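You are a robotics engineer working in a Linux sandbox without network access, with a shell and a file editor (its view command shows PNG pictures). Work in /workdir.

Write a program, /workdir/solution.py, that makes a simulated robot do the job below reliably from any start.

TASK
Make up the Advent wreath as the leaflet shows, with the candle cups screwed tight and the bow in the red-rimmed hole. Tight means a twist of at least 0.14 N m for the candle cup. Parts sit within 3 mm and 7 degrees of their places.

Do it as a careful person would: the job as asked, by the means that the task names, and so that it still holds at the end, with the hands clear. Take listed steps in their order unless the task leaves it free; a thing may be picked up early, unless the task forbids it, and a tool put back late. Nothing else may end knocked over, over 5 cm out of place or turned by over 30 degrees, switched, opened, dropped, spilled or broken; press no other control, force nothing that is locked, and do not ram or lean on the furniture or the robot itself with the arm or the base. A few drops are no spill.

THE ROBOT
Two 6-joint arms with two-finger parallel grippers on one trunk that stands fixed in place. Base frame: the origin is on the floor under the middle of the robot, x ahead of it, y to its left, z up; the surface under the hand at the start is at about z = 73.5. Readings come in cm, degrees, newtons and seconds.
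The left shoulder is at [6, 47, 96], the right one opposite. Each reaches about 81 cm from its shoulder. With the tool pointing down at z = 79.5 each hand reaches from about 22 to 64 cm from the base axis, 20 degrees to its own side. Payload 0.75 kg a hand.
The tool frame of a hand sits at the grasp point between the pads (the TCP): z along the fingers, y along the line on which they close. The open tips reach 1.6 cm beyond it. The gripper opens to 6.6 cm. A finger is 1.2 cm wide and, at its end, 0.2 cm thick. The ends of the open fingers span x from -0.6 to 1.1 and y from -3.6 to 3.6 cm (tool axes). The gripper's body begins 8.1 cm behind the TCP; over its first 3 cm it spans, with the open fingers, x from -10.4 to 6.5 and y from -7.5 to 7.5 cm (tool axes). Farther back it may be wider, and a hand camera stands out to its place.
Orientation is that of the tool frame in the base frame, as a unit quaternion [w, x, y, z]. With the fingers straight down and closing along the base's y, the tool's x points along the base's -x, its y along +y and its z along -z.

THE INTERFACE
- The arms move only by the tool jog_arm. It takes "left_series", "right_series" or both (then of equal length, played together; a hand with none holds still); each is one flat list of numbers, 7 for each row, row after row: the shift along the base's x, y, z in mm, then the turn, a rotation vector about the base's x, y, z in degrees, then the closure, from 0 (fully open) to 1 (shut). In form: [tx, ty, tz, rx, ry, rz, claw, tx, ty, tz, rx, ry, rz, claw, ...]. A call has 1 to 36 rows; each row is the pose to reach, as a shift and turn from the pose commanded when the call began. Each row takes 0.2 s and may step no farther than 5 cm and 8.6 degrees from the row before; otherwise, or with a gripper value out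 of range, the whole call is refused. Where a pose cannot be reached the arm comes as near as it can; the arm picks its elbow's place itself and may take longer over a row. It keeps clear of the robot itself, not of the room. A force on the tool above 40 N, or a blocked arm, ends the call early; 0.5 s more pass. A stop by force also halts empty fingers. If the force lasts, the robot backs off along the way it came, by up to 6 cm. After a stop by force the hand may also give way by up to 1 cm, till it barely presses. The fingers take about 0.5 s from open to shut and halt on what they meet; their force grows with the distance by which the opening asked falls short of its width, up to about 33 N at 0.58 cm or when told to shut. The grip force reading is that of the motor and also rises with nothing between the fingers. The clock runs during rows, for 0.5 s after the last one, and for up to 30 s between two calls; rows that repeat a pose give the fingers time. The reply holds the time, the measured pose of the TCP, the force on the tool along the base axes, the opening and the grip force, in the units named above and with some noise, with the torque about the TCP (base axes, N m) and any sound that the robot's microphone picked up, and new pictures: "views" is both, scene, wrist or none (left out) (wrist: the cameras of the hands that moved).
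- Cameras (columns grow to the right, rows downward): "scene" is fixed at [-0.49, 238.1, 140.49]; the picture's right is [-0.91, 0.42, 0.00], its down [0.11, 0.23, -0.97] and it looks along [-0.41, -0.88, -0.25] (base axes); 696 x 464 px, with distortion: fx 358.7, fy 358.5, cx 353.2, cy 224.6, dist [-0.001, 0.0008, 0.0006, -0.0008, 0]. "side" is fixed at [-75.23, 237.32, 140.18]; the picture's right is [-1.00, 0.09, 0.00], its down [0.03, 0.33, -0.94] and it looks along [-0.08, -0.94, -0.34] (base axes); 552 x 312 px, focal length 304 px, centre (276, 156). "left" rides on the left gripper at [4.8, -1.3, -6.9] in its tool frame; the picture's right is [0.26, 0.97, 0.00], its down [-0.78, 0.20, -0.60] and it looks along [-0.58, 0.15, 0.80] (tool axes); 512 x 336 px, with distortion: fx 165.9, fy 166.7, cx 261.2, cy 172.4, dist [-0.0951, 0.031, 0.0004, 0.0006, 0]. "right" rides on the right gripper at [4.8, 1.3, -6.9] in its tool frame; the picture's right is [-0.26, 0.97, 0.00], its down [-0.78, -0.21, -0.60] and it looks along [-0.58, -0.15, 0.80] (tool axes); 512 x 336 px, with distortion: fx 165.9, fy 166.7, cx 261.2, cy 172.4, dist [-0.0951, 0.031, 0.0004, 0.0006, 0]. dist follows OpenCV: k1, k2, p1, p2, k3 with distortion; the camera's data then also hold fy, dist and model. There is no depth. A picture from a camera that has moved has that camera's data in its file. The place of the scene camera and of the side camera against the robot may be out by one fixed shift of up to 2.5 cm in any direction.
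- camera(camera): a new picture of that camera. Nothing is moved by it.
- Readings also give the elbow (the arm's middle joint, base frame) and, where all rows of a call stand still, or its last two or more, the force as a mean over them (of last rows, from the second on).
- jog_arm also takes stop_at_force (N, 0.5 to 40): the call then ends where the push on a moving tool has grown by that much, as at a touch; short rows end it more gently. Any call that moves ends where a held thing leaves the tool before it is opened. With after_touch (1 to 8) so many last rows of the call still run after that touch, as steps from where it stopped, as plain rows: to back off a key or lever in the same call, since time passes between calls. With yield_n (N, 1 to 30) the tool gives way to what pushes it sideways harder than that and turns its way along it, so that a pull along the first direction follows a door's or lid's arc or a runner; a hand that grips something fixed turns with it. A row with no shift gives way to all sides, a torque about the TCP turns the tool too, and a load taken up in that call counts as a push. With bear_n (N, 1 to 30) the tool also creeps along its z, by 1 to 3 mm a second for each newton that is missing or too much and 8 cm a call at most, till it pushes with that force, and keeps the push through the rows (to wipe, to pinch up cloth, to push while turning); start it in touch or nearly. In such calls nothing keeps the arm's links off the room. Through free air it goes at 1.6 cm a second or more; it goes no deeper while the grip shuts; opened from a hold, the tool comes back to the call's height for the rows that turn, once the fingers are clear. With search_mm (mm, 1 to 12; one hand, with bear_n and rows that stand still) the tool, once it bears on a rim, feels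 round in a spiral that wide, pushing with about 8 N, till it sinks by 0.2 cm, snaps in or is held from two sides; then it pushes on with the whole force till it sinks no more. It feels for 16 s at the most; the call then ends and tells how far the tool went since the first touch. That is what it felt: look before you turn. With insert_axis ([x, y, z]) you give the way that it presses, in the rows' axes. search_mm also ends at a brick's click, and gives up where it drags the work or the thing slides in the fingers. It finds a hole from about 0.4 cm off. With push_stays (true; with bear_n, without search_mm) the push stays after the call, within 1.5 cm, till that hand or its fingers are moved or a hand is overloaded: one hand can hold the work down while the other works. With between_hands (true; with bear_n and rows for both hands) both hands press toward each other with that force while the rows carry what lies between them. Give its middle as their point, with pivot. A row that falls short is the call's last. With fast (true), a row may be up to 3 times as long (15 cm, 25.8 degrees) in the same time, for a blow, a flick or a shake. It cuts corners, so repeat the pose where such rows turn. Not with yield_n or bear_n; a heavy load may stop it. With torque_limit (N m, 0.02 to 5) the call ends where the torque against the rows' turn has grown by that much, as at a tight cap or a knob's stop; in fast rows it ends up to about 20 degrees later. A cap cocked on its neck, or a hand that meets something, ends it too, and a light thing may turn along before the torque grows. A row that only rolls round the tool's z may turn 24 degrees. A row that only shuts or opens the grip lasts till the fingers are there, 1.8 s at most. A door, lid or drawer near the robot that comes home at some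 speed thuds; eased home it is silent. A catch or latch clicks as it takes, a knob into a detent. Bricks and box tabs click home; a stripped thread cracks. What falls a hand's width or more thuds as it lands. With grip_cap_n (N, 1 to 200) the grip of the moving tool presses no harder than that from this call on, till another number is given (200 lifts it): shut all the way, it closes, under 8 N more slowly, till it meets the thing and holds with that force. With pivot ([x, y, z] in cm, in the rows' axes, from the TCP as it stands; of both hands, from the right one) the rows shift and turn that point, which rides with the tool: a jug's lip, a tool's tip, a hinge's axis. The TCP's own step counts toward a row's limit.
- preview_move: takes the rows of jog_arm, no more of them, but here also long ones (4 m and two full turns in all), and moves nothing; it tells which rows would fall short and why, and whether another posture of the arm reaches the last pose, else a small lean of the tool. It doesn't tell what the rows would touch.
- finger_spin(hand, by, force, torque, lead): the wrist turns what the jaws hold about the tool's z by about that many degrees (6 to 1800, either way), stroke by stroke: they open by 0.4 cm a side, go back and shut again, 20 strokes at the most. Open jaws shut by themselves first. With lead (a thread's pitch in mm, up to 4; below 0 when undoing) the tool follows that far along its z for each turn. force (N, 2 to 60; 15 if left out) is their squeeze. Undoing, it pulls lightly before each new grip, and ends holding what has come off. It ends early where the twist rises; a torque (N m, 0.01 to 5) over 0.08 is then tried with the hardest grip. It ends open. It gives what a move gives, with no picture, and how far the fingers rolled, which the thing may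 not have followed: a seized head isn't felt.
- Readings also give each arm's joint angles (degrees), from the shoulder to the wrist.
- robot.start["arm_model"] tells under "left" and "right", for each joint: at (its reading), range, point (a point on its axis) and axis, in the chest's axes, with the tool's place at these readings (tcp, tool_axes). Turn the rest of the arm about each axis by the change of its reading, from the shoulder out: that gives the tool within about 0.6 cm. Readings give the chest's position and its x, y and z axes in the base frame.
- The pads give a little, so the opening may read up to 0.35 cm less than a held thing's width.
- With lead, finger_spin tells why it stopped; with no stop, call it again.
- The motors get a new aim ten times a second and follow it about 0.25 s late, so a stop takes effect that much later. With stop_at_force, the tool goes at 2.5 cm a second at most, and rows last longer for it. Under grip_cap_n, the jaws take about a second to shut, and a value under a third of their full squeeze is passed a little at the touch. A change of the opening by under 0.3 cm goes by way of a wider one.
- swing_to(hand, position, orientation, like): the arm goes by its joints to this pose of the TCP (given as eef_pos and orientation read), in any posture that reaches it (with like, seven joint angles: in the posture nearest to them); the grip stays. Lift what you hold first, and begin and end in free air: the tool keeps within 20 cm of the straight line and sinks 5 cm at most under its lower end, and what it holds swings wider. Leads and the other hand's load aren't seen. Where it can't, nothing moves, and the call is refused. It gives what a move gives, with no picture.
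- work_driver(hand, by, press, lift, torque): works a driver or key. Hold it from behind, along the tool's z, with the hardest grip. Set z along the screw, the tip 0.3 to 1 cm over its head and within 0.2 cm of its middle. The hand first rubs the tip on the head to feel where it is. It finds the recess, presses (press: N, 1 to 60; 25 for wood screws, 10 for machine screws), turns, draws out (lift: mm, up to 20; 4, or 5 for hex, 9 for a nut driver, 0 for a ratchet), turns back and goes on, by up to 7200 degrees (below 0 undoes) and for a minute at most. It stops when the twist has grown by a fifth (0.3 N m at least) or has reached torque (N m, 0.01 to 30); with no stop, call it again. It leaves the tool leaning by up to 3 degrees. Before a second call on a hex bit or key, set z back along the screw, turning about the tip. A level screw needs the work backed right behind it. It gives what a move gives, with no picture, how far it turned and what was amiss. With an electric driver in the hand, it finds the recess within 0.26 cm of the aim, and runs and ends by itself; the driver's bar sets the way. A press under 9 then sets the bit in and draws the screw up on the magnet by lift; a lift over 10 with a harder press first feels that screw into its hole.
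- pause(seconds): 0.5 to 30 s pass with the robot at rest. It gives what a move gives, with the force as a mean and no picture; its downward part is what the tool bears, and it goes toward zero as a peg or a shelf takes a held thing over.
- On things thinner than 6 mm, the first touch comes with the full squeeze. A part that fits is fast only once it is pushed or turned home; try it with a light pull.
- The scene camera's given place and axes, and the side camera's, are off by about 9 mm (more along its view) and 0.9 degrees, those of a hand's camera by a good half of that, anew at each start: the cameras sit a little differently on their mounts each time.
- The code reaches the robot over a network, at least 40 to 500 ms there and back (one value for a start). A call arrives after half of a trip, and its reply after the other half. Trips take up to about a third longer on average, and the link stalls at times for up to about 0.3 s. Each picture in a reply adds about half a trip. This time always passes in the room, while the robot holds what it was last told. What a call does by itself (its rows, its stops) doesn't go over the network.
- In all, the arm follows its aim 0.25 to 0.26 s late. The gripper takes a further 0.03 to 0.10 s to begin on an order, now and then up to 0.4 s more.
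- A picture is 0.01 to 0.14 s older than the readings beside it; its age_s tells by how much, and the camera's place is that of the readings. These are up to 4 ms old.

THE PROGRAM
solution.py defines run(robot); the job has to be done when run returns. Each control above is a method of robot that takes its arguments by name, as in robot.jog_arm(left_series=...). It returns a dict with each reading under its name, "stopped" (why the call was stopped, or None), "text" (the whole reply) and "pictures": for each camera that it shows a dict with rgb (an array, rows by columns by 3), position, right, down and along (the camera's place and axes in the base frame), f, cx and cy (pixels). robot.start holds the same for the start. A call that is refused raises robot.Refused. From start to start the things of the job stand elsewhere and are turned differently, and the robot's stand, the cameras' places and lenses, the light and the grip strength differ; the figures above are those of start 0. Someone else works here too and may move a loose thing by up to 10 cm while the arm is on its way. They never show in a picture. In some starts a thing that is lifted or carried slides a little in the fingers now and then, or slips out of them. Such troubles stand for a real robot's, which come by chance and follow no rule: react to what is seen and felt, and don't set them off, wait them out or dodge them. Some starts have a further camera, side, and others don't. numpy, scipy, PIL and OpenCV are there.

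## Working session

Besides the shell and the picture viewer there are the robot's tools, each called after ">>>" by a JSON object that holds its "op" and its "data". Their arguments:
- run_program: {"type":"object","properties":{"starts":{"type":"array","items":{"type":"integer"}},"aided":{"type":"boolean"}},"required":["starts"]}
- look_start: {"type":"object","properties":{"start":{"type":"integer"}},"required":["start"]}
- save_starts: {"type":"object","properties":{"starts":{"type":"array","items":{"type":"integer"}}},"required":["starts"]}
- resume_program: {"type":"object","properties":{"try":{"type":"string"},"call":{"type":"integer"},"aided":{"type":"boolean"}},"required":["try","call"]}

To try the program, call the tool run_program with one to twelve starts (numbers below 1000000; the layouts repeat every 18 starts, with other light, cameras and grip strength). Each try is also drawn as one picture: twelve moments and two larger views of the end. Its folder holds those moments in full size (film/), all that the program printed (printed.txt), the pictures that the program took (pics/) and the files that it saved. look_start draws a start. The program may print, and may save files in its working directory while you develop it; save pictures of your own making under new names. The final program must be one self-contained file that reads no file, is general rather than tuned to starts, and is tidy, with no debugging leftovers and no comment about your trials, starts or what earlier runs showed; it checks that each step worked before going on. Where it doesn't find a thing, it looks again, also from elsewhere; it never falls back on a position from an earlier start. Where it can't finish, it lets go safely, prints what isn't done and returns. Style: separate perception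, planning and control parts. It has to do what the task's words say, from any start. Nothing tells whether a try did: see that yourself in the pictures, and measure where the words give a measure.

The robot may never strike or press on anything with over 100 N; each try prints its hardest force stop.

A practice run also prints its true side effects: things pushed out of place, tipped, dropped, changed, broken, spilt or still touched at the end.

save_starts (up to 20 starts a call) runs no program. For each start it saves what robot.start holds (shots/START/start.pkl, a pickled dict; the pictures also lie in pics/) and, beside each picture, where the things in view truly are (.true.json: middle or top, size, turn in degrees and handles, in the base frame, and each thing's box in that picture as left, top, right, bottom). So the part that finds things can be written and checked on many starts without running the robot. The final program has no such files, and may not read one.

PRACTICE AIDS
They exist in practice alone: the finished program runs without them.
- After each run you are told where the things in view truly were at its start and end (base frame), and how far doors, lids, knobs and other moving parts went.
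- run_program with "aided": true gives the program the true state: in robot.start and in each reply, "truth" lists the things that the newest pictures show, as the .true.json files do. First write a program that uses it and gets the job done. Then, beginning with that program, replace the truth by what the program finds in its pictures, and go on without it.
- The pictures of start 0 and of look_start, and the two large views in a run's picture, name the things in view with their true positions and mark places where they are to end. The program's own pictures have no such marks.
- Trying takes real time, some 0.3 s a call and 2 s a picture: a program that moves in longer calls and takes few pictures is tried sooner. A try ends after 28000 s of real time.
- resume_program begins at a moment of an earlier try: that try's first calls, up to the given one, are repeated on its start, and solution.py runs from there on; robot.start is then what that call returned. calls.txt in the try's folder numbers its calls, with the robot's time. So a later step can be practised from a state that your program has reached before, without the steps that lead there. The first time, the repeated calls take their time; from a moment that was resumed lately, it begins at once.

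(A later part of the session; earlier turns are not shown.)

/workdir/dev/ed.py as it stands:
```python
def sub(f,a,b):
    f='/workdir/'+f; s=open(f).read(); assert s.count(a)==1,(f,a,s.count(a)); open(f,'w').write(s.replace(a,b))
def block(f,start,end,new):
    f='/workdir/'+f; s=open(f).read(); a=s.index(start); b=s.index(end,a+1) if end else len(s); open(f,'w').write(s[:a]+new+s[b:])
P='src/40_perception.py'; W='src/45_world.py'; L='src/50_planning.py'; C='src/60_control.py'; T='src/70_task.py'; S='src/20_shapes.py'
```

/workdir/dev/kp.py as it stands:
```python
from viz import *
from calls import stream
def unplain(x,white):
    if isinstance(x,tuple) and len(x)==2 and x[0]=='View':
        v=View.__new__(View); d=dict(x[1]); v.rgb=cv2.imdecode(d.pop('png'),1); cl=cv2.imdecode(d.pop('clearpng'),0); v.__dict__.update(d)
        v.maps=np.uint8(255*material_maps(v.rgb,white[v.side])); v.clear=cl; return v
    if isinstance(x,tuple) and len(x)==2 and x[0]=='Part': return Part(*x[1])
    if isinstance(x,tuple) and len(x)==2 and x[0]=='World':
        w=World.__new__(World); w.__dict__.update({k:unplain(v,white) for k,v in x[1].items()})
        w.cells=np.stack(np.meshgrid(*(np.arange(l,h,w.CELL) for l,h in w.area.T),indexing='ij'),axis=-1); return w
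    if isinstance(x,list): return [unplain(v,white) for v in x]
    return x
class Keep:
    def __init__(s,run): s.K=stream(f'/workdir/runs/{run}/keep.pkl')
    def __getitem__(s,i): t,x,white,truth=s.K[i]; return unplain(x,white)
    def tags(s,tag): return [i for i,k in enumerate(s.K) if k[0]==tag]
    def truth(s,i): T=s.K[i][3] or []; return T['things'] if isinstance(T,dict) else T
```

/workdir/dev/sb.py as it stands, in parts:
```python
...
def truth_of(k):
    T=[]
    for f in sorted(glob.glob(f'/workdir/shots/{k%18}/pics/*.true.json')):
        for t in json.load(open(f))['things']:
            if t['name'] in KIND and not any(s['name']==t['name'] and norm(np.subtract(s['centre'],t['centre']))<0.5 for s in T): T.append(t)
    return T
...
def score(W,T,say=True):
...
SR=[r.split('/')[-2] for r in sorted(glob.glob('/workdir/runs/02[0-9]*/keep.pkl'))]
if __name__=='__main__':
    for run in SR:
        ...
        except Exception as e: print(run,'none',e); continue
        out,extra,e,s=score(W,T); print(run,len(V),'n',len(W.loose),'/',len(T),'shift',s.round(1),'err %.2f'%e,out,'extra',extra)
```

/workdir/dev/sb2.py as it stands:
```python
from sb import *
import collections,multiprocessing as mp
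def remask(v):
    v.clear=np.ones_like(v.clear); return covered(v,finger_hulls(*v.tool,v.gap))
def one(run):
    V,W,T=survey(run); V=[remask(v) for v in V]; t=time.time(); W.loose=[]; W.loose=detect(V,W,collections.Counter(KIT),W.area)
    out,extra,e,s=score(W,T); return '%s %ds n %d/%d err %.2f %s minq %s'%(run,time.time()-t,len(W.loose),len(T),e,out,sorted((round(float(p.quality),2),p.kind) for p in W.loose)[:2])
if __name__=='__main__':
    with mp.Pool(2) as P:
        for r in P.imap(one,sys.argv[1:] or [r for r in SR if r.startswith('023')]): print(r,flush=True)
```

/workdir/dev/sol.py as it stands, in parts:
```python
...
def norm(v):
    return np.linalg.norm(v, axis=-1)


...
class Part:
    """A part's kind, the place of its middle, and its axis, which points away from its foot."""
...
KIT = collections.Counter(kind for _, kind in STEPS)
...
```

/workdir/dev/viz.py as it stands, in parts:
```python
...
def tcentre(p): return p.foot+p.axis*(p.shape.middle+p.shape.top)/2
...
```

>>> {"op": "run_program", "data": {"starts": [1,3,5,6,7,9,10,12,13,14,16,17], "aided": true}}

```text
start 1: the program ran to its end; ended at 542 s after 132 calls; force stops 0; side effects: none; picture: runs/024_start1/film.png
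truly, at the start (base frame, cm): pink candle middle [53.6, 31.2, 81.2], turned -90.0 degrees; purple candle middle [53.6, 42.4, 81.2], turned -90.0 degrees; purple candle middle [53.6, 36.8, 81.2], turned -90.0 degrees; purple candle middle [53.6, 25.6, 81.2], turned -90.0 degrees; pine cone pick middle [50.0, -34.3, 75.9], turned 135.0 degrees; pine cone pick middle [54.4, -38.3, 75.6], turned 63.0 degrees; pine cone pick middle [58.4, -40.1, 75.0], turned 35.0 degrees; pine cone pick middle [44.0, -38.2, 75.7], turned 61.0 degrees; red bauble pick middle [36.4, -28.3, 75.6], turned 164.0 degrees; red bauble pick middle [42.2, -16.4, 77.3], turned -5.0 degrees; gold bauble pick middle [47.8, -30.5, 75.6], turned -62.0 degrees; bow pick middle [30.9, -14.5, 77.0], turned 78.0 degrees; candle cup middle [50.7, 50.8, 75.3], turned 111.0 degrees; candle cup middle [26.3, 42.5, 76.0], turned 174.0 degrees; candle cup middle [26.9, 34.6, 76.0], turned 126.0 degrees; candle cup middle [44.1, 46.7, 76.0], turned 79.0 degrees
truly, at the end (base frame, cm): pink candle middle [53.6, 31.2, 81.2], turned -90.0 degrees; purple candle middle [53.6, 42.4, 81.2], turned -90.0 degrees; purple candle middle [53.6, 36.8, 81.2], turned -90.0 degrees; purple candle middle [53.6, 25.6, 81.2], turned -90.0 degrees; pine cone pick middle [50.0, -34.3, 75.9], turned 135.0 degrees; pine cone pick middle [54.4, -38.3, 75.6], turned 63.0 degrees; pine cone pick middle [58.4, -40.1, 75.0], turned 35.0 degrees; pine cone pick middle [44.0, -38.2, 75.7], turned 61.0 degrees; red bauble pick middle [36.4, -28.3, 75.6], turned 164.0 degrees; red bauble pick middle [42.2, -16.4, 77.3], turned -5.0 degrees; gold bauble pick middle [47.8, -30.5, 75.6], turned -62.0 degrees; gold bauble pick middle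 [66.9, -38.0, 75.4], turned -68.0 degrees; bow pick middle [30.9, -14.5, 77.0], turned 78.0 degrees; candle cup middle [50.7, 50.8, 75.3], turned 111.0 degrees; candle cup middle [26.3, 42.5, 76.0], turned 174.0 degrees; candle cup middle [26.9, 34.6, 76.0], turned 126.0 degrees

start 3: the program ran to its end; ended at 418 s after 120 calls; force stops 0; side effects: none; picture: runs/024_start3/film.png
truly, at the start (base frame, cm): pink candle middle [53.6, 26.2, 81.2], turned -90.0 degrees; purple candle middle [53.6, 37.4, 81.2], turned -90.0 degrees; purple candle middle [53.6, 31.8, 81.2], turned -90.0 degrees; purple candle middle [53.6, 20.6, 81.2], turned -90.0 degrees; pine cone pick middle [39.0, -19.5, 75.9], turned -108.0 degrees; pine cone pick middle [46.5, -52.7, 75.0], turned -175.0 degrees; red bauble pick middle [49.6, -29.9, 76.0], turned -111.0 degrees; red bauble pick middle [59.7, -30.4, 75.6], turned 102.0 degrees; gold bauble pick middle [50.1, -24.3, 75.6], turned 93.0 degrees; gold bauble pick middle [40.9, -34.4, 76.4], turned -128.0 degrees; bow pick middle [35.4, -31.7, 76.2], turned -62.0 degrees; candle cup middle [28.2, 22.4, 76.0], turned 119.0 degrees; candle cup middle [40.4, 45.7, 75.3], turned -152.0 degrees; candle cup middle [47.3, 25.1, 76.0], turned -149.0 degrees; candle cup middle [54.7, 45.6, 75.3], turned -157.0 degrees; fir ring middle [41.1, 0.0, 76.3], turned -90.0 degrees
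truly, at the end (base frame, cm): pink candle middle [53.6, 26.2, 81.2], turned -90.0 degrees; purple candle middle [53.6, 37.4, 81.2], turned -90.0 degrees; purple candle middle [53.6, 31.8, 81.2], turned -90.0 degrees; purple candle middle [53.6, 20.6, 81.2], turned -90.0 degrees; pine cone pick middle [56.1, -42.4, 76.2], turned 89.0 degrees; pine cone pick middle [39.0, -19.5, 75.9], turned -108.0 degrees; pine cone pick middle [59.5, -55.8, 75.0], turned 72.0 degrees; pine cone pick middle [46.5, -52.7, 75.0], turned -175.0 degrees; red bauble pick middle [59.7, -30.4, 75.6], turned 102.0 degrees; gold bauble pick middle [40.9, -34.4, 76.4], turned -128.0 degrees; bow pick middle [35.4, -31.7, 76.2], turned -62.0 degrees; candle cup middle [28.2, 22.4, 76.0], turned 119.0 degrees; candle cup middle [40.4, 45.7, 75.3], turned -152.0 degrees; candle cup middle [47.3, 25.1, 76.0], turned -149.0 degrees; candle cup middle [54.7, 45.6, 75.3], turned -157.0 degrees; leaflet middle [68.0, 0.0, 87.7], turned -90.0 degrees

start 5: the program ran to its end; ended at 529 s after 149 calls; force stops 0; side effects: none; picture: runs/024_start5/film.png
truly, at the start (base frame, cm): pink candle middle [53.6, 26.2, 81.2], turned -90.0 degrees; purple candle middle [53.6, 37.4, 81.2], turned -90.0 degrees; purple candle middle [53.6, 31.8, 81.2], turned -90.0 degrees; purple candle middle [53.6, 20.6, 81.2], turned -90.0 degrees; pine cone pick middle [55.3, -37.8, 78.0], turned -79.0 degrees; pine cone pick middle [48.8, -38.7, 75.9], turned 170.0 degrees; pine cone pick middle [45.6, -42.6, 75.8], turned 36.0 degrees; red bauble pick middle [37.7, -24.2, 75.6], turned 98.0 degrees; red bauble pick middle [36.6, -29.5, 75.6], turned 159.0 degrees; gold bauble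 pick middle [36.7, -34.2, 75.6], turned 75.0 degrees; gold bauble pick middle [60.1, -22.9, 75.6], turned 34.0 degrees; bow pick middle [47.5, -22.0, 76.2], turned -131.0 degrees; candle cup middle [40.3, 26.9, 76.0], turned -89.0 degrees; candle cup middle [27.1, 33.1, 76.0], turned 28.0 degrees; candle cup middle [34.3, 41.3, 76.0], turned 176.0 degrees; candle cup middle [62.9, 28.0, 76.0], turned -8.0 degrees
truly, at the end (base frame, cm): pink candle middle [53.6, 26.2, 81.2], turned -90.0 degrees; purple candle middle [53.6, 37.4, 81.2], turned -90.0 degrees; purple candle middle [53.6, 31.8, 81.2], turned -90.0 degrees; purple candle middle [53.6, 20.6, 81.2], turned -90.0 degrees; pine cone pick middle [55.3, -37.8, 78.0], turned -79.0 degrees; pine cone pick middle [54.7, -43.7, 76.2], turned -6.0 degrees; pine cone pick middle [48.8, -38.7, 75.9], turned 170.0 degrees; pine cone pick middle [45.6, -42.6, 75.8], turned 36.0 degrees; red bauble pick middle [37.7, -24.2, 75.6], turned 98.0 degrees; red bauble pick middle [36.6, -29.5, 75.6], turned 159.0 degrees; gold bauble pick middle [36.7, -34.2, 75.6], turned 75.0 degrees; gold bauble pick middle [60.1, -22.9, 75.6], turned 34.0 degrees; bow pick middle [47.5, -22.0, 76.2], turned -131.0 degrees; candle cup middle [40.3, 26.9, 76.0], turned -89.0 degrees; candle cup middle [27.1, 33.1, 76.0], turned 28.0 degrees; candle cup middle [34.3, 41.3, 76.0], turned 176.0 degrees

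start 6: the program ran to its end; ended at 440 s after 124 calls; force stops 0; side effects: none; picture: runs/024_start6/film.png
truly, at the start (base frame, cm): pink candle middle [53.6, 26.2, 81.2], turned -90.0 degrees; purple candle middle [53.6, 37.4, 81.2], turned -90.0 degrees; purple candle middle [53.6, 31.8, 81.2], turned -90.0 degrees; purple candle middle [53.6, 20.6, 81.2], turned -90.0 degrees; pine cone pick middle [55.6, -47.2, 75.3], turned -89.0 degrees; pine cone pick middle [40.9, -31.1, 76.2], turned 27.0 degrees; pine cone pick middle [38.2, -35.7, 75.9], turned -103.0 degrees; pine cone pick middle [32.3, -36.8, 75.9], turned 90.0 degrees; red bauble pick middle [45.1, -45.9, 74.7], turned -38.0 degrees; red bauble pick middle [57.0, -24.9, 75.6], turned 2.0 degrees; gold bauble pick middle [69.5, -24.7, 75.6], turned -4.0 degrees; gold bauble pick middle [47.8, -15.5, 75.6], turned 89.0 degrees; bow pick middle [27.1, -31.9, 77.0], turned 74.0 degrees; candle cup middle [60.3, 35.7, 76.0], turned -51.0 degrees; candle cup middle [48.4, 20.5, 76.0], turned 178.0 degrees; candle cup middle [47.2, 43.2, 76.0], turned -44.0 degrees
truly, at the end (base frame, cm): pink candle middle [53.6, 26.2, 81.2], turned -90.0 degrees; purple candle middle [53.6, 37.4, 81.2], turned -90.0 degrees; purple candle middle [53.6, 31.8, 81.2], turned -90.0 degrees; purple candle middle [53.6, 20.6, 81.2], turned -90.0 degrees; pine cone pick middle [55.6, -47.2, 75.3], turned -89.0 degrees; pine cone pick middle [40.9, -31.1, 76.2], turned 27.0 degrees; pine cone pick middle [38.2, -35.7, 75.9], turned -103.0 degrees; pine cone pick middle [32.3, -36.8, 75.9], turned 90.0 degrees; red bauble pick middle [45.1, -45.9, 74.7], turned -38.0 degrees; gold bauble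 pick middle [69.5, -24.7, 75.6], turned -4.0 degrees; bow pick middle [27.1, -31.9, 77.0], turned 74.0 degrees; candle cup middle [60.3, 35.7, 76.0], turned -51.0 degrees; candle cup middle [48.4, 20.5, 76.0], turned 178.0 degrees; candle cup middle [47.2, 43.2, 76.0], turned -44.0 degrees; candle cup middle [32.4, 38.8, 76.0], turned -61.0 degrees; leaflet middle [68.0, 0.0, 87.7], turned -90.0 degrees

start 7: the program ran to its end; ended at 475 s after 130 calls; force stops 0; side effects: none; picture: runs/024_start7/film.png
truly, at the start (base frame, cm): pink candle middle [53.6, 26.2, 81.2], turned -90.0 degrees; purple candle middle [53.6, 37.4, 81.2], turned -90.0 degrees; purple candle middle [53.6, 31.8, 81.2], turned -90.0 degrees; purple candle middle [53.6, 20.6, 81.2], turned -90.0 degrees; pine cone pick middle [50.6, -23.0, 75.9], turned 172.0 degrees; pine cone pick middle [34.7, -35.2, 75.9], turned 172.0 degrees; pine cone pick middle [37.7, -30.8, 75.9], turned 46.0 degrees; pine cone pick middle [65.8, -35.9, 75.9], turned -94.0 degrees; red bauble pick middle [50.9, -40.0, 75.6], turned -10.0 degrees; red bauble pick middle [56.5, -18.4, 75.6], turned 26.0 degrees; gold bauble pick middle [23.4, -31.8, 75.6], turned -130.0 degrees; bow pick middle [39.5, -22.1, 77.0], turned 9.0 degrees; candle cup middle [52.9, 46.4, 75.3], turned -59.0 degrees; candle cup middle [29.4, 39.8, 76.0], turned 45.0 degrees; candle cup middle [61.3, 33.4, 76.0], turned 121.0 degrees; candle cup middle [25.5, 28.9, 76.0], turned -74.0 degrees
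truly, at the end (base frame, cm): pink candle middle [53.6, 26.2, 81.2], turned -90.0 degrees; purple candle middle [53.6, 37.4, 81.2], turned -90.0 degrees; purple candle middle [53.6, 31.8, 81.2], turned -90.0 degrees; purple candle middle [53.6, 20.6, 81.2], turned -90.0 degrees; pine cone pick middle [50.6, -23.0, 75.9], turned 172.0 degrees; pine cone pick middle [34.7, -35.2, 75.9], turned 172.0 degrees; pine cone pick middle [37.7, -30.8, 75.9], turned 46.0 degrees; pine cone pick middle [65.8, -35.9, 75.9], turned -94.0 degrees; red bauble pick middle [50.9, -40.0, 75.6], turned -10.0 degrees; gold bauble pick middle [23.4, -31.8, 75.6], turned -130.0 degrees; gold bauble pick middle [42.7, -44.9, 75.3], turned -1.0 degrees; bow pick middle [39.5, -22.1, 77.0], turned 9.0 degrees; candle cup middle [52.9, 46.4, 75.3], turned -59.0 degrees; candle cup middle [34.1, 33.3, 76.0], turned 47.0 degrees; candle cup middle [61.3, 33.4, 76.0], turned 121.0 degrees; candle cup middle [25.5, 28.9, 76.0], turned -74.0 degrees

start 9: the program ran to its end; ended at 588 s after 147 calls; force stops 0; side effects: none; picture: runs/024_start9/film.png
truly, at the start (base frame, cm): pink candle middle [53.6, 26.2, 81.2], turned -90.0 degrees; purple candle middle [53.6, 37.4, 81.2], turned -90.0 degrees; purple candle middle [53.6, 31.8, 81.2], turned -90.0 degrees; purple candle middle [53.6, 20.6, 81.2], turned -90.0 degrees; pine cone pick middle [46.7, -16.5, 75.9], turned -22.0 degrees; pine cone pick middle [50.3, -46.8, 75.0], turned -133.0 degrees; pine cone pick middle [44.8, -50.5, 75.0], turned 48.0 degrees; red bauble pick middle [21.0, -29.1, 75.3], turned -141.0 degrees; red bauble pick middle [40.6, -40.8, 75.6], turned -101.0 degrees; gold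 bauble pick middle [38.6, -35.2, 75.6], turned -64.0 degrees; gold bauble pick middle [69.8, -29.4, 75.6], turned -32.0 degrees; bow pick middle [37.5, -28.5, 76.3], turned -165.0 degrees; candle cup middle [59.0, 32.8, 76.0], turned -166.0 degrees; candle cup middle [26.5, 29.6, 76.0], turned 67.0 degrees; candle cup middle [62.6, 39.7, 76.0], turned 44.0 degrees; candle cup middle [33.1, 39.0, 76.0], turned 156.0 degrees
truly, at the end (base frame, cm): pink candle middle [53.6, 26.2, 81.2], turned -90.0 degrees; purple candle middle [53.6, 37.4, 81.2], turned -90.0 degrees; purple candle middle [53.6, 31.8, 81.2], turned -90.0 degrees; purple candle middle [53.6, 20.6, 81.2], turned -90.0 degrees; pine cone pick middle [48.1, -50.2, 75.0], turned 58.0 degrees; pine cone pick middle [46.7, -16.5, 75.9], turned -22.0 degrees; pine cone pick middle [50.3, -46.8, 75.0], turned -133.0 degrees; pine cone pick middle [44.8, -50.5, 75.0], turned 48.0 degrees; red bauble pick middle [21.0, -29.1, 75.3], turned -141.0 degrees; red bauble pick middle [40.6, -40.8, 75.6], turned -101.0 degrees; gold bauble pick middle [38.6, -35.2, 75.6], turned -64.0 degrees; gold bauble pick middle [69.8, -29.4, 75.6], turned -32.0 degrees; bow pick middle [37.5, -28.5, 76.3], turned -165.0 degrees; candle cup middle [59.0, 32.8, 76.0], turned -166.0 degrees; candle cup middle [26.5, 29.6, 76.0], turned 67.0 degrees; candle cup middle [62.6, 39.7, 76.0], turned 44.0 degrees

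start 10: the program ran to its end; ended at 439 s after 127 calls; force stops 0; side effects: none; picture: runs/024_start10/film.png
truly, at the start (base frame, cm): pink candle middle [53.6, 26.2, 81.2], turned -90.0 degrees; purple candle middle [53.6, 37.4, 81.2], turned -90.0 degrees; purple candle middle [53.6, 31.8, 81.2], turned -90.0 degrees; purple candle middle [53.6, 20.6, 81.2], turned -90.0 degrees; pine cone pick middle [58.0, -36.8, 75.9], turned -114.0 degrees; pine cone pick middle [63.8, -29.7, 75.9], turned 162.0 degrees; pine cone pick middle [28.6, -25.9, 75.9], turned -137.0 degrees; pine cone pick middle [40.8, -33.5, 76.3], turned 33.0 degrees; red bauble pick middle [41.5, -36.3, 76.6], turned -167.0 degrees; red bauble pick middle [65.4, -54.8, 74.7], turned -72.0 degrees; gold bauble pick middle [38.8, -31.8, 76.4], turned 2.0 degrees; gold bauble pick middle [45.8, -35.9, 77.6], turned 30.0 degrees; bow pick middle [32.9, -20.9, 77.0], turned -23.0 degrees; candle cup middle [41.3, 24.2, 76.0], turned -65.0 degrees; candle cup middle [39.5, 45.6, 75.3], turned 156.0 degrees; candle cup middle [47.0, 48.2, 75.1], turned -8.0 degrees
truly, at the end (base frame, cm): pink candle middle [53.6, 26.2, 81.2], turned -90.0 degrees; purple candle middle [53.6, 37.4, 81.2], turned -90.0 degrees; purple candle middle [53.6, 31.8, 81.2], turned -90.0 degrees; purple candle middle [53.6, 20.6, 81.2], turned -90.0 degrees; pine cone pick middle [58.0, -36.8, 75.9], turned -114.0 degrees; pine cone pick middle [63.8, -29.7, 75.9], turned 162.0 degrees; pine cone pick middle [28.6, -25.9, 75.9], turned -137.0 degrees; pine cone pick middle [40.8, -33.5, 76.3], turned 33.0 degrees; red bauble pick middle [41.5, -36.3, 76.6], turned -167.0 degrees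; red bauble pick middle [65.4, -54.8, 74.7], turned -72.0 degrees; gold bauble pick middle [38.8, -31.8, 76.4], turned 2.0 degrees; gold bauble pick middle [45.8, -35.9, 77.6], turned 30.0 degrees; bow pick middle [32.9, -20.9, 77.0], turned -23.0 degrees; candle cup middle [41.3, 24.2, 76.0], turned -65.0 degrees; candle cup middle [39.5, 45.6, 75.3], turned 156.0 degrees; candle cup middle [47.0, 48.2, 75.1], turned -8.0 degrees

start 12: the program ran to its end; ended at 413 s after 126 calls; force stops 0; side effects: none; picture: runs/024_start12/film.png
truly, at the start (base frame, cm): pink candle middle [53.6, 31.2, 81.2], turned -90.0 degrees; purple candle middle [53.6, 42.4, 81.2], turned -90.0 degrees; purple candle middle [53.6, 36.8, 81.2], turned -90.0 degrees; purple candle middle [53.6, 25.6, 81.2], turned -90.0 degrees; pine cone pick middle [64.9, -35.1, 75.9], turned -156.0 degrees; pine cone pick middle [57.1, -45.4, 75.3], turned 73.0 degrees; pine cone pick middle [50.0, -25.8, 75.9], turned 3.0 degrees; pine cone pick middle [31.2, -17.3, 75.9], turned 141.0 degrees; red bauble pick middle [56.6, -14.1, 75.6], turned 19.0 degrees; gold bauble pick middle [34.7, -10.0, 75.6], turned 80.0 degrees; gold bauble pick middle [22.7, -7.6, 75.6], turned 86.0 degrees; bow pick middle [27.6, -28.7, 77.0], turned 145.0 degrees; candle cup middle [31.1, 26.4, 76.0], turned 148.0 degrees; candle cup middle [45.4, 43.2, 76.0], turned -57.0 degrees; candle cup middle [36.9, 37.4, 76.0], turned -166.0 degrees; candle cup middle [63.3, 39.2, 76.0], turned -132.0 degrees
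truly, at the end (base frame, cm): pink candle middle [53.6, 31.2, 81.2], turned -90.0 degrees; purple candle middle [53.6, 42.4, 81.2], turned -90.0 degrees; purple candle middle [53.6, 36.8, 81.2], turned -90.0 degrees; purple candle middle [53.6, 25.6, 81.2], turned -90.0 degrees; pine cone pick middle [64.9, -35.1, 75.9], turned -156.0 degrees; pine cone pick middle [57.1, -45.4, 75.3], turned 73.0 degrees; pine cone pick middle [50.0, -25.8, 75.9], turned 3.0 degrees; pine cone pick middle [31.2, -17.3, 75.9], turned 141.0 degrees; red bauble pick middle [54.7, -37.5, 75.6], turned 31.0 degrees; gold bauble pick middle [34.7, -10.0, 75.6], turned 80.0 degrees; gold bauble pick middle [22.7, -7.6, 75.6], turned 86.0 degrees; bow pick middle [27.6, -28.7, 77.0], turned 145.0 degrees; candle cup middle [31.1, 26.4, 76.0], turned 148.0 degrees; candle cup middle [45.4, 43.2, 76.0], turned -57.0 degrees; candle cup middle [36.9, 37.4, 76.0], turned -166.0 degrees; candle cup middle [63.3, 39.2, 76.0], turned -132.0 degrees

start 13: the program ran to its end; ended at 445 s after 127 calls; force stops 0; side effects: none; picture: runs/024_start13/film.png
truly, at the start (base frame, cm): pink candle middle [53.6, 26.2, 81.2], turned -90.0 degrees; purple candle middle [53.6, 37.4, 81.2], turned -90.0 degrees; purple candle middle [53.6, 31.8, 81.2], turned -90.0 degrees; purple candle middle [53.6, 20.6, 81.2], turned -90.0 degrees; pine cone pick middle [49.8, -39.6, 75.9], turned -57.0 degrees; pine cone pick middle [36.6, -40.3, 75.9], turned -67.0 degrees; pine cone pick middle [40.1, -49.4, 75.0], turned 132.0 degrees; pine cone pick middle [34.2, -20.1, 75.9], turned 24.0 degrees; red bauble pick middle [57.8, -24.2, 75.6], turned 179.0 degrees; red bauble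 pick middle [39.1, -39.0, 75.6], turned 138.0 degrees; gold bauble pick middle [27.1, -16.1, 75.6], turned 122.0 degrees; gold bauble pick middle [73.6, -40.2, 75.6], turned -31.0 degrees; bow pick middle [62.7, -25.4, 76.2], turned -119.0 degrees; candle cup middle [62.8, 40.1, 76.0], turned -62.0 degrees; candle cup middle [29.0, 29.6, 76.0], turned -166.0 degrees; candle cup middle [46.2, 28.6, 76.0], turned 120.0 degrees
truly, at the end (base frame, cm): pink candle middle [53.6, 26.2, 81.2], turned -90.0 degrees; purple candle middle [53.6, 37.4, 81.2], turned -90.0 degrees; purple candle middle [53.6, 31.8, 81.2], turned -90.0 degrees; purple candle middle [53.6, 20.6, 81.2], turned -90.0 degrees; pine cone pick middle [49.8, -39.6, 75.9], turned -57.0 degrees; pine cone pick middle [36.6, -40.3, 75.9], turned -67.0 degrees; pine cone pick middle [40.1, -49.4, 75.0], turned 132.0 degrees; pine cone pick middle [34.2, -20.1, 75.9], turned 24.0 degrees; red bauble pick middle [57.8, -24.2, 75.6], turned 179.0 degrees; red bauble pick middle [39.1, -39.0, 75.6], turned 138.0 degrees; gold bauble pick middle [27.1, -16.1, 75.6], turned 122.0 degrees; gold bauble pick middle [73.6, -40.2, 75.6], turned -31.0 degrees; candle cup middle [62.8, 40.1, 76.0], turned -62.0 degrees; candle cup middle [29.0, 29.6, 76.0], turned -166.0 degrees; candle cup middle [46.2, 28.6, 76.0], turned 120.0 degrees; candle cup middle [46.9, 39.7, 76.0], turned -130.0 degrees

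start 14: the program ran to its end; ended at 430 s after 126 calls; force stops 0; side effects: none; picture: runs/024_start14/film.png
truly, at the start (base frame, cm): pink candle middle [53.6, 26.2, 81.2], turned -90.0 degrees; purple candle middle [53.6, 37.4, 81.2], turned -90.0 degrees; purple candle middle [53.6, 31.8, 81.2], turned -90.0 degrees; purple candle middle [53.6, 20.6, 81.2], turned -90.0 degrees; pine cone pick middle [57.0, -54.0, 75.3], turned -96.0 degrees; pine cone pick middle [39.7, -16.2, 76.2], turned -22.0 degrees; pine cone pick middle [57.3, -48.5, 75.3], turned 60.0 degrees; pine cone pick middle [61.2, -26.4, 75.9], turned -83.0 degrees; red bauble pick middle [50.3, -16.3, 75.6], turned -25.0 degrees; red bauble pick middle [51.7, -37.4, 77.3], turned -1.0 degrees; gold bauble pick middle [56.5, -25.3, 75.6], turned 18.0 degrees; gold bauble pick middle [50.2, -50.2, 74.7], turned -69.0 degrees; bow pick middle [27.6, -25.0, 77.0], turned 179.0 degrees; candle cup middle [30.5, 38.1, 76.0], turned 66.0 degrees; candle cup middle [30.2, 18.5, 76.0], turned -88.0 degrees; candle cup middle [26.8, 25.2, 76.0], turned 52.0 degrees
truly, at the end (base frame, cm): pink candle middle [53.6, 26.2, 81.2], turned -90.0 degrees; purple candle middle [53.6, 37.4, 81.2], turned -90.0 degrees; purple candle middle [53.6, 31.8, 81.2], turned -90.0 degrees; purple candle middle [53.6, 20.6, 81.2], turned -90.0 degrees; pine cone pick middle [57.0, -54.0, 75.3], turned -96.0 degrees; pine cone pick middle [39.7, -16.2, 76.2], turned -22.0 degrees; pine cone pick middle [57.3, -48.5, 75.3], turned 60.0 degrees; red bauble pick middle [50.3, -16.3, 75.6], turned -25.0 degrees; red bauble pick middle [51.7, -37.4, 77.3], turned -1.0 degrees; gold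 bauble pick middle [56.5, -25.3, 75.6], turned 18.0 degrees; gold bauble pick middle [50.2, -50.2, 74.7], turned -69.0 degrees; bow pick middle [27.6, -25.0, 77.0], turned 179.0 degrees; candle cup middle [30.5, 38.1, 76.0], turned 66.0 degrees; candle cup middle [30.2, 18.5, 76.0], turned -88.0 degrees; candle cup middle [26.8, 25.2, 76.0], turned 52.0 degrees; candle cup middle [47.8, 41.6, 76.0], turned -177.0 degrees

start 16: the program ran to its end; ended at 440 s after 123 calls; force stops 0; side effects: none; picture: runs/024_start16/film.png
truly, at the start (base frame, cm): pink candle middle [53.6, 16.2, 81.2], turned -90.0 degrees; purple candle middle [53.6, 27.4, 81.2], turned -90.0 degrees; purple candle middle [53.6, 21.8, 81.2], turned -90.0 degrees; purple candle middle [53.6, 10.6, 81.2], turned -90.0 degrees; pine cone pick middle [60.1, -49.4, 75.9], turned 146.0 degrees; pine cone pick middle [48.2, -34.5, 75.9], turned -34.0 degrees; pine cone pick middle [31.1, -40.3, 75.9], turned -147.0 degrees; pine cone pick middle [57.9, -35.2, 75.9], turned -12.0 degrees; red bauble pick middle [50.2, -29.0, 75.6], turned 108.0 degrees; red bauble pick middle [74.0, -46.5, 75.6], turned -1.0 degrees; gold bauble pick middle [37.3, -32.5, 75.6], turned -83.0 degrees; gold bauble pick middle [34.2, -47.9, 75.6], turned 123.0 degrees; bow pick middle [31.5, -45.7, 76.3], turned 100.0 degrees; candle cup middle [63.5, 28.1, 76.0], turned -99.0 degrees; candle cup middle [27.8, 23.7, 76.0], turned 153.0 degrees; candle cup middle [35.1, 32.8, 76.0], turned 129.0 degrees
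truly, at the end (base frame, cm): pink candle middle [53.6, 16.2, 81.2], turned -90.0 degrees; purple candle middle [53.6, 27.4, 81.2], turned -90.0 degrees; purple candle middle [53.6, 21.8, 81.2], turned -90.0 degrees; purple candle middle [53.6, 10.6, 81.2], turned -90.0 degrees; pine cone pick middle [60.1, -49.4, 75.9], turned 146.0 degrees; pine cone pick middle [48.2, -34.5, 75.9], turned -34.0 degrees; pine cone pick middle [31.1, -40.3, 75.9], turned -147.0 degrees; pine cone pick middle [57.9, -35.2, 75.9], turned -12.0 degrees; red bauble pick middle [74.0, -46.5, 75.6], turned -1.0 degrees; gold bauble pick middle [37.3, -32.5, 75.6], turned -83.0 degrees; gold bauble pick middle [34.2, -47.9, 75.6], turned 123.0 degrees; bow pick middle [31.5, -45.7, 76.3], turned 100.0 degrees; candle cup middle [60.3, 23.6, 76.0], turned -96.0 degrees; candle cup middle [35.1, 32.8, 76.0], turned 129.0 degrees; candle cup middle [52.1, 35.5, 75.5], turned -63.0 degrees; wreath project board middle [49.3, -10.0, 75.2], turned -90.0 degrees

start 17: the program ran to its end; ended at 459 s after 114 calls; force stops 0; side effects: none; picture: runs/024_start17/film.png
truly, at the start (base frame, cm): pink candle middle [53.6, 26.2, 81.2], turned -90.0 degrees; purple candle middle [53.6, 37.4, 81.2], turned -90.0 degrees; purple candle middle [53.6, 31.8, 81.2], turned -90.0 degrees; purple candle middle [53.6, 20.6, 81.2], turned -90.0 degrees; pine cone pick middle [39.9, -38.8, 75.9], turned -14.0 degrees; pine cone pick middle [52.5, -43.1, 75.6], turned 65.0 degrees; pine cone pick middle [32.5, -39.2, 75.9], turned 81.0 degrees; pine cone pick middle [38.3, -20.8, 75.9], turned -145.0 degrees; red bauble pick middle [56.8, -41.2, 75.6], turned -35.0 degrees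; red bauble pick middle [38.3, -36.7, 76.8], turned -166.0 degrees; gold bauble pick middle [56.7, -37.6, 76.5], turned 74.0 degrees; gold bauble pick middle [39.6, -24.7, 75.6], turned -107.0 degrees; bow pick middle [46.3, -43.3, 77.0], turned 177.0 degrees; candle cup middle [41.7, 19.4, 76.0], turned -105.0 degrees; candle cup middle [28.3, 25.1, 76.0], turned 38.0 degrees; candle cup middle [33.1, 39.8, 76.0], turned -113.0 degrees
truly, at the end (base frame, cm): pink candle middle [53.6, 26.2, 81.2], turned -90.0 degrees; purple candle middle [53.6, 37.4, 81.2], turned -90.0 degrees; purple candle middle [53.6, 31.8, 81.2], turned -90.0 degrees; purple candle middle [53.6, 20.6, 81.2], turned -90.0 degrees; pine cone pick middle [39.9, -38.8, 75.9], turned -14.0 degrees; pine cone pick middle [52.5, -43.1, 75.6], turned 65.0 degrees; pine cone pick middle [32.5, -39.2, 75.9], turned 81.0 degrees; pine cone pick middle [38.3, -20.8, 75.9], turned -145.0 degrees; red bauble pick middle [56.8, -41.2, 75.6], turned -35.0 degrees; red bauble pick middle [38.3, -36.7, 76.8], turned -166.0 degrees; gold bauble pick middle [56.7, -37.6, 76.5], turned 74.0 degrees; gold bauble pick middle [39.6, -24.7, 75.6], turned -107.0 degrees; bow pick middle [46.3, -43.3, 77.0], turned 177.0 degrees; candle cup middle [41.7, 19.4, 76.0], turned -105.0 degrees; candle cup middle [28.3, 25.1, 76.0], turned 38.0 degrees; candle cup middle [33.1, 39.8, 76.0], turned -113.0 degrees
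```

```bash
cd /workdir
cd runs; for r in 024_start*; do echo "== $r $(grep -c 'scan left' $r/dev.log)/$(grep -c 'scan right' $r/dev.log) $(grep -E '\] (survey|search)' $r/dev.log | cut -c1-90 | tr '\n' ';') $(grep -E 'TIME|END' $r/dev.log | tr '\n' ' ')"; grep -E "TROUBLE|CRASH|Error|!!" $r/dev.log | cut -c1-140; done
```

```text
== 024_start1 21/22 [42] survey0 36 Counter({'cone': 2}) #0;[64] search None 19 Counter({'cone': 1}) #1;[64] survey 55 Counter({'cone': 1}) #2; [64] TIME 672 288 cpu 109  [132] END calls 132 pics 101 wall 860 cpu 129  
== 024_start10 12/10 [44] survey0 37 Counter() #0;[44] survey 37 Counter() #1; [44] TIME 503 143 cpu 84  [127] END calls 127 pics 86 wall 776 cpu 111  
== 024_start12 11/12 [49] survey0 37 Counter() #0;[49] survey 37 Counter() #1; [49] TIME 480 142 cpu 70  [126] END calls 126 pics 85 wall 750 cpu 104  
[101]   TROUBLE no move 
== 024_start13 11/13 [47] survey0 38 Counter() #0;[47] survey 38 Counter() #1; [47] TIME 480 157 cpu 64  [127] END calls 127 pics 87 wall 751 cpu 88  
== 024_start14 10/12 [45] survey0 36 Counter() #0;[45] survey 36 Counter() #1; [45] TIME 480 140 cpu 67  [126] END calls 126 pics 85 wall 759 cpu 94  
== 024_start16 11/12 [45] survey0 35 Counter() #0;[45] survey 35 Counter() #1; [45] TIME 514 142 cpu 76  [123] END calls 123 pics 84 wall 783 cpu 99  
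== 024_start17 12/12 [43] survey0 38 Counter() #0;[43] survey 38 Counter() #1; [43] TIME 523 156 cpu 77  [114] END calls 114 pics 87 wall 809 cpu 108  
== 024_start3 10/12 [41] survey0 36 Counter() #0;[41] survey 36 Counter() #1; [41] TIME 452 129 cpu 63  [120] END calls 120 pics 85 wall 729 cpu 87  
== 024_start5 23/23 [44] survey0 37 Counter({'cone': 2}) #0;[76] search None 21 Counter({'cone': 2}) #1;[76] survey 58 Counter({'cone': 2}) #2; [76] TIME 682 286 cpu 111  [149] END calls 149 pics 101 wall 885 cpu 129  
== 024_start6 11/12 [44] survey0 37 Counter() #0;[44] survey 37 Counter() #1; [44] TIME 431 144 cpu 65  [124] END calls 124 pics 86 wall 739 cpu 98  
== 024_start7 17/13 [46] survey0 39 Counter() #0;[46] survey 39 Counter() #1;[65] search [30.17 39.54 77.02] 4 Counter() #7; [46] TIME 516 167 cpu 72  [130] END calls 130 pics 91 wall 805 cpu 101  
[60]   TROUBLE the cup is no longer there 
== 024_start9 21/24 [42] survey0 37 Counter({'cone': 2}) #0;[70] search None 20 Counter({'cone': 1}) #1;[70] survey 57 Counter({'cone': 1}) #2; [70] TIME 723 291 cpu 116  [147] END calls 147 pics 103 wall 941 cpu 139  
```

```bash
cd /workdir/dev; cat > sb3.py <<'EOF'
from sb import *
import re,ast
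def full_truth(run):
    K=Keep(run); T=truth_of(int(run.split('start')[1]))
    for i in range(len(K.K)):
        for t in K.truth(i):
            if t['name'] in KIND and sum(s['name']==t['name'] for s in T)<KIT[KIND[t['name']]] and not any(s['name']==t['name'] and norm(np.subtract(s['centre'],t['centre']))<0.5 for s in T): T.append(t)
    return K,T
R24=['024_start%d'%k for k in (1,3,5,6,7,9,10,12,13,14,16,17)]
if __name__=='__main__':
  for run in R24:
    K,T=full_truth(run); V,W=K[K.tags('survey')[0]]; out,extra,e,s=score(W,T)
    print(run,len(V),'n %d/%d'%(len(W.loose),len(T)),'err %.2f'%e,out,extra,np.round(W.leaflet,1)-[0,W.centre[1],W.centre[1]])
    for i in K.tags('inspect'):
        t,x,wh,tr=K.K[i]; f=Part(*x[1][1]); tt=[t for t in K.truth(i)+T if KIND.get(t['name'])==f.kind]; t=min(tt,key=lambda t:norm(tcentre(f)-s-t['centre'])); d=norm(tcentre(f)-s-t['centre'])
        if d>0.9 or abs(f.tilt-t['tilt'])>12 or f.quality<0.5: print('      insp #%d'%i,f.kind,t['centre'],'t%d got %d d %.1f q %.2f'%(t['tilt'],f.tilt,d,f.quality))
EOF
python3 sb3.py; cd ../runs; grep -h pregrasp 024*/dev.log | sed 's/.*\] \([-0-9.]*\) #.*/\1/' | sort -n | head -20 | tr '\n' ' '; grep -h "  move" 024*/dev.log | awk '{print $4, $5}' | sort -n | tail -22 | tr '\n' ';'
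```

```text
024_start1 55 n 16/17 err 0.29 ['MISS cone [44.0, -38.2, 75.7] t50'] [] [ 58.5  -20.77  20.53]
      insp #5 cup [44.1, 46.7, 76.0] t0 got 90 d 0.3 q 0.64
      insp #15 cone [50.0, -34.3, 75.9] t94 got 96 d 0.3 q 0.47
      insp #17 cone [54.4, -38.3, 75.6] t51 got 55 d 0.5 q 0.49
024_start3 36 n 17/17 err 0.74 ['BAD cup [40.4, 45.7, 75.3] t53 got t59 d1.3 q0.66'] [] [ 57.8  -20.54  20.96]
      insp #2 cup [28.2, 22.4, 76.0] t0 got 0 d 1.0 q 0.88
      insp #4 cup [54.7, 45.6, 75.3] t53 got 53 d 1.3 q 0.76
      insp #6 cup [47.3, 25.1, 76.0] t0 got 0 d 0.9 q 0.83
      insp #8 cup [40.4, 45.7, 75.3] t53 got 52 d 1.3 q 0.68
      insp #28 purple [53.6, 37.4, 81.2] t0 got 0 d 1.1 q 0.86
      insp #32 purple [53.6, 31.8, 81.2] t0 got 0 d 1.1 q 0.76
      insp #34 pink [53.6, 26.2, 81.2] t0 got 0 d 0.9 q 0.82
024_start5 58 n 15/17 err 0.27 ['MISS cone [55.3, -37.8, 78.0] t2', 'MISS cone [45.6, -42.6, 75.8] t68'] [] [ 58.2  -20.23  20.77]
      insp #13 cone [54.7, -43.7, 76.2] t118 got 116 d 0.5 q 0.48
024_start6 37 n 17/17 err 0.21 [] [] [ 58.2  -19.99  21.21]
024_start7 39 n 17/17 err 0.36 [] [] [ 58.8  -19.78  20.02]
      insp #6 cup [29.4, 39.8, 76.0] t0 got 53 d 3.7 q -0.61
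      insp #30 purple [53.6, 37.4, 81.2] t0 got 0 d 1.2 q 0.78
024_start9 57 n 16/17 err 0.48 ['MISS cone [48.1, -50.2, 75.0] t94'] [] [ 57.8  -20.28  20.52]
      insp #21 gold [38.6, -35.2, 75.6] t71 got 70 d 0.3 q 0.45
      insp #31 purple [53.6, 31.8, 81.2] t0 got 0 d 0.5 q 0.49
024_start10 37 n 17/17 err 0.67 [] [] [ 59.   -19.05  20.45]
      insp #4 cup [47.0, 48.2, 75.1] t0 got 0 d 1.0 q 0.78
      insp #8 cup [39.5, 45.6, 75.3] t53 got 53 d 1.1 q 0.55
      insp #16 cone [58.0, -36.8, 75.9] t94 got 99 d 0.5 q 0.49
      insp #20 gold [45.8, -35.9, 77.6] t4 got 18 d 0.6 q 0.70
      insp #28 purple [53.6, 37.4, 81.2] t0 got 0 d 0.9 q 0.84
      insp #32 purple [53.6, 31.8, 81.2] t0 got 0 d 0.9 q 0.69
      insp #34 pink [53.6, 26.2, 81.2] t0 got 0 d 1.0 q 0.76
024_start12 37 n 17/17 err 0.16 [] [] [ 58.5  -20.22  20.98]
      insp #14 cone [57.1, -45.4, 75.3] t118 got 115 d 0.1 q 0.49
024_start13 38 n 17/17 err 0.53 [] [] [ 58.2  -20.48  21.22]
      insp #8 cup [46.9, 39.7, 76.0] t0 got 86 d 0.7 q 0.60
      insp #24 red [57.8, -24.2, 75.6] t71 got 55 d 0.4 q 0.86
024_start14 36 n 17/17 err 0.37 [] [] [ 58.2  -19.79  20.71]
      insp #22 gold [56.5, -25.3, 75.6] t71 got 50 d 0.3 q 0.79
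024_start16 35 n 17/17 err 0.33 [] [] [ 57.8  -21.24  19.76]
      insp #2 cup [35.1, 32.8, 76.0] t0 got 90 d 0.5 q 0.71
      insp #4 cup [60.3, 23.6, 76.0] t0 got 1 d 1.0 q 0.54
      insp #22 gold [34.2, -47.9, 75.6] t70 got 64 d 0.7 q 0.46
024_start17 38 n 17/17 err 0.19 [] [] [ 57.8  -20.97  20.53]
0.08 0.24 0.25 0.27 0.28 0.33 0.34 0.36 0.36 0.37 0.38 0.41 0.42 0.42 0.42 0.43 0.45 0.46 0.47 0.49 9.00 0.15;9.00 0.15;9.00 0.15;9.40 0.15;9.60 0.15;9.70 0.15;10.20 0.50;10.50 0.15;10.60 0.15;10.60 0.50;11.10 0.50;11.20 0.50;12.00 0.15;12.70 0.50;12.80 0.50;12.90 1.00;13.50 0.50;13.90 0.50;14.00 0.50;14.00 0.50;14.20 1.00;15.20 1.00;
```

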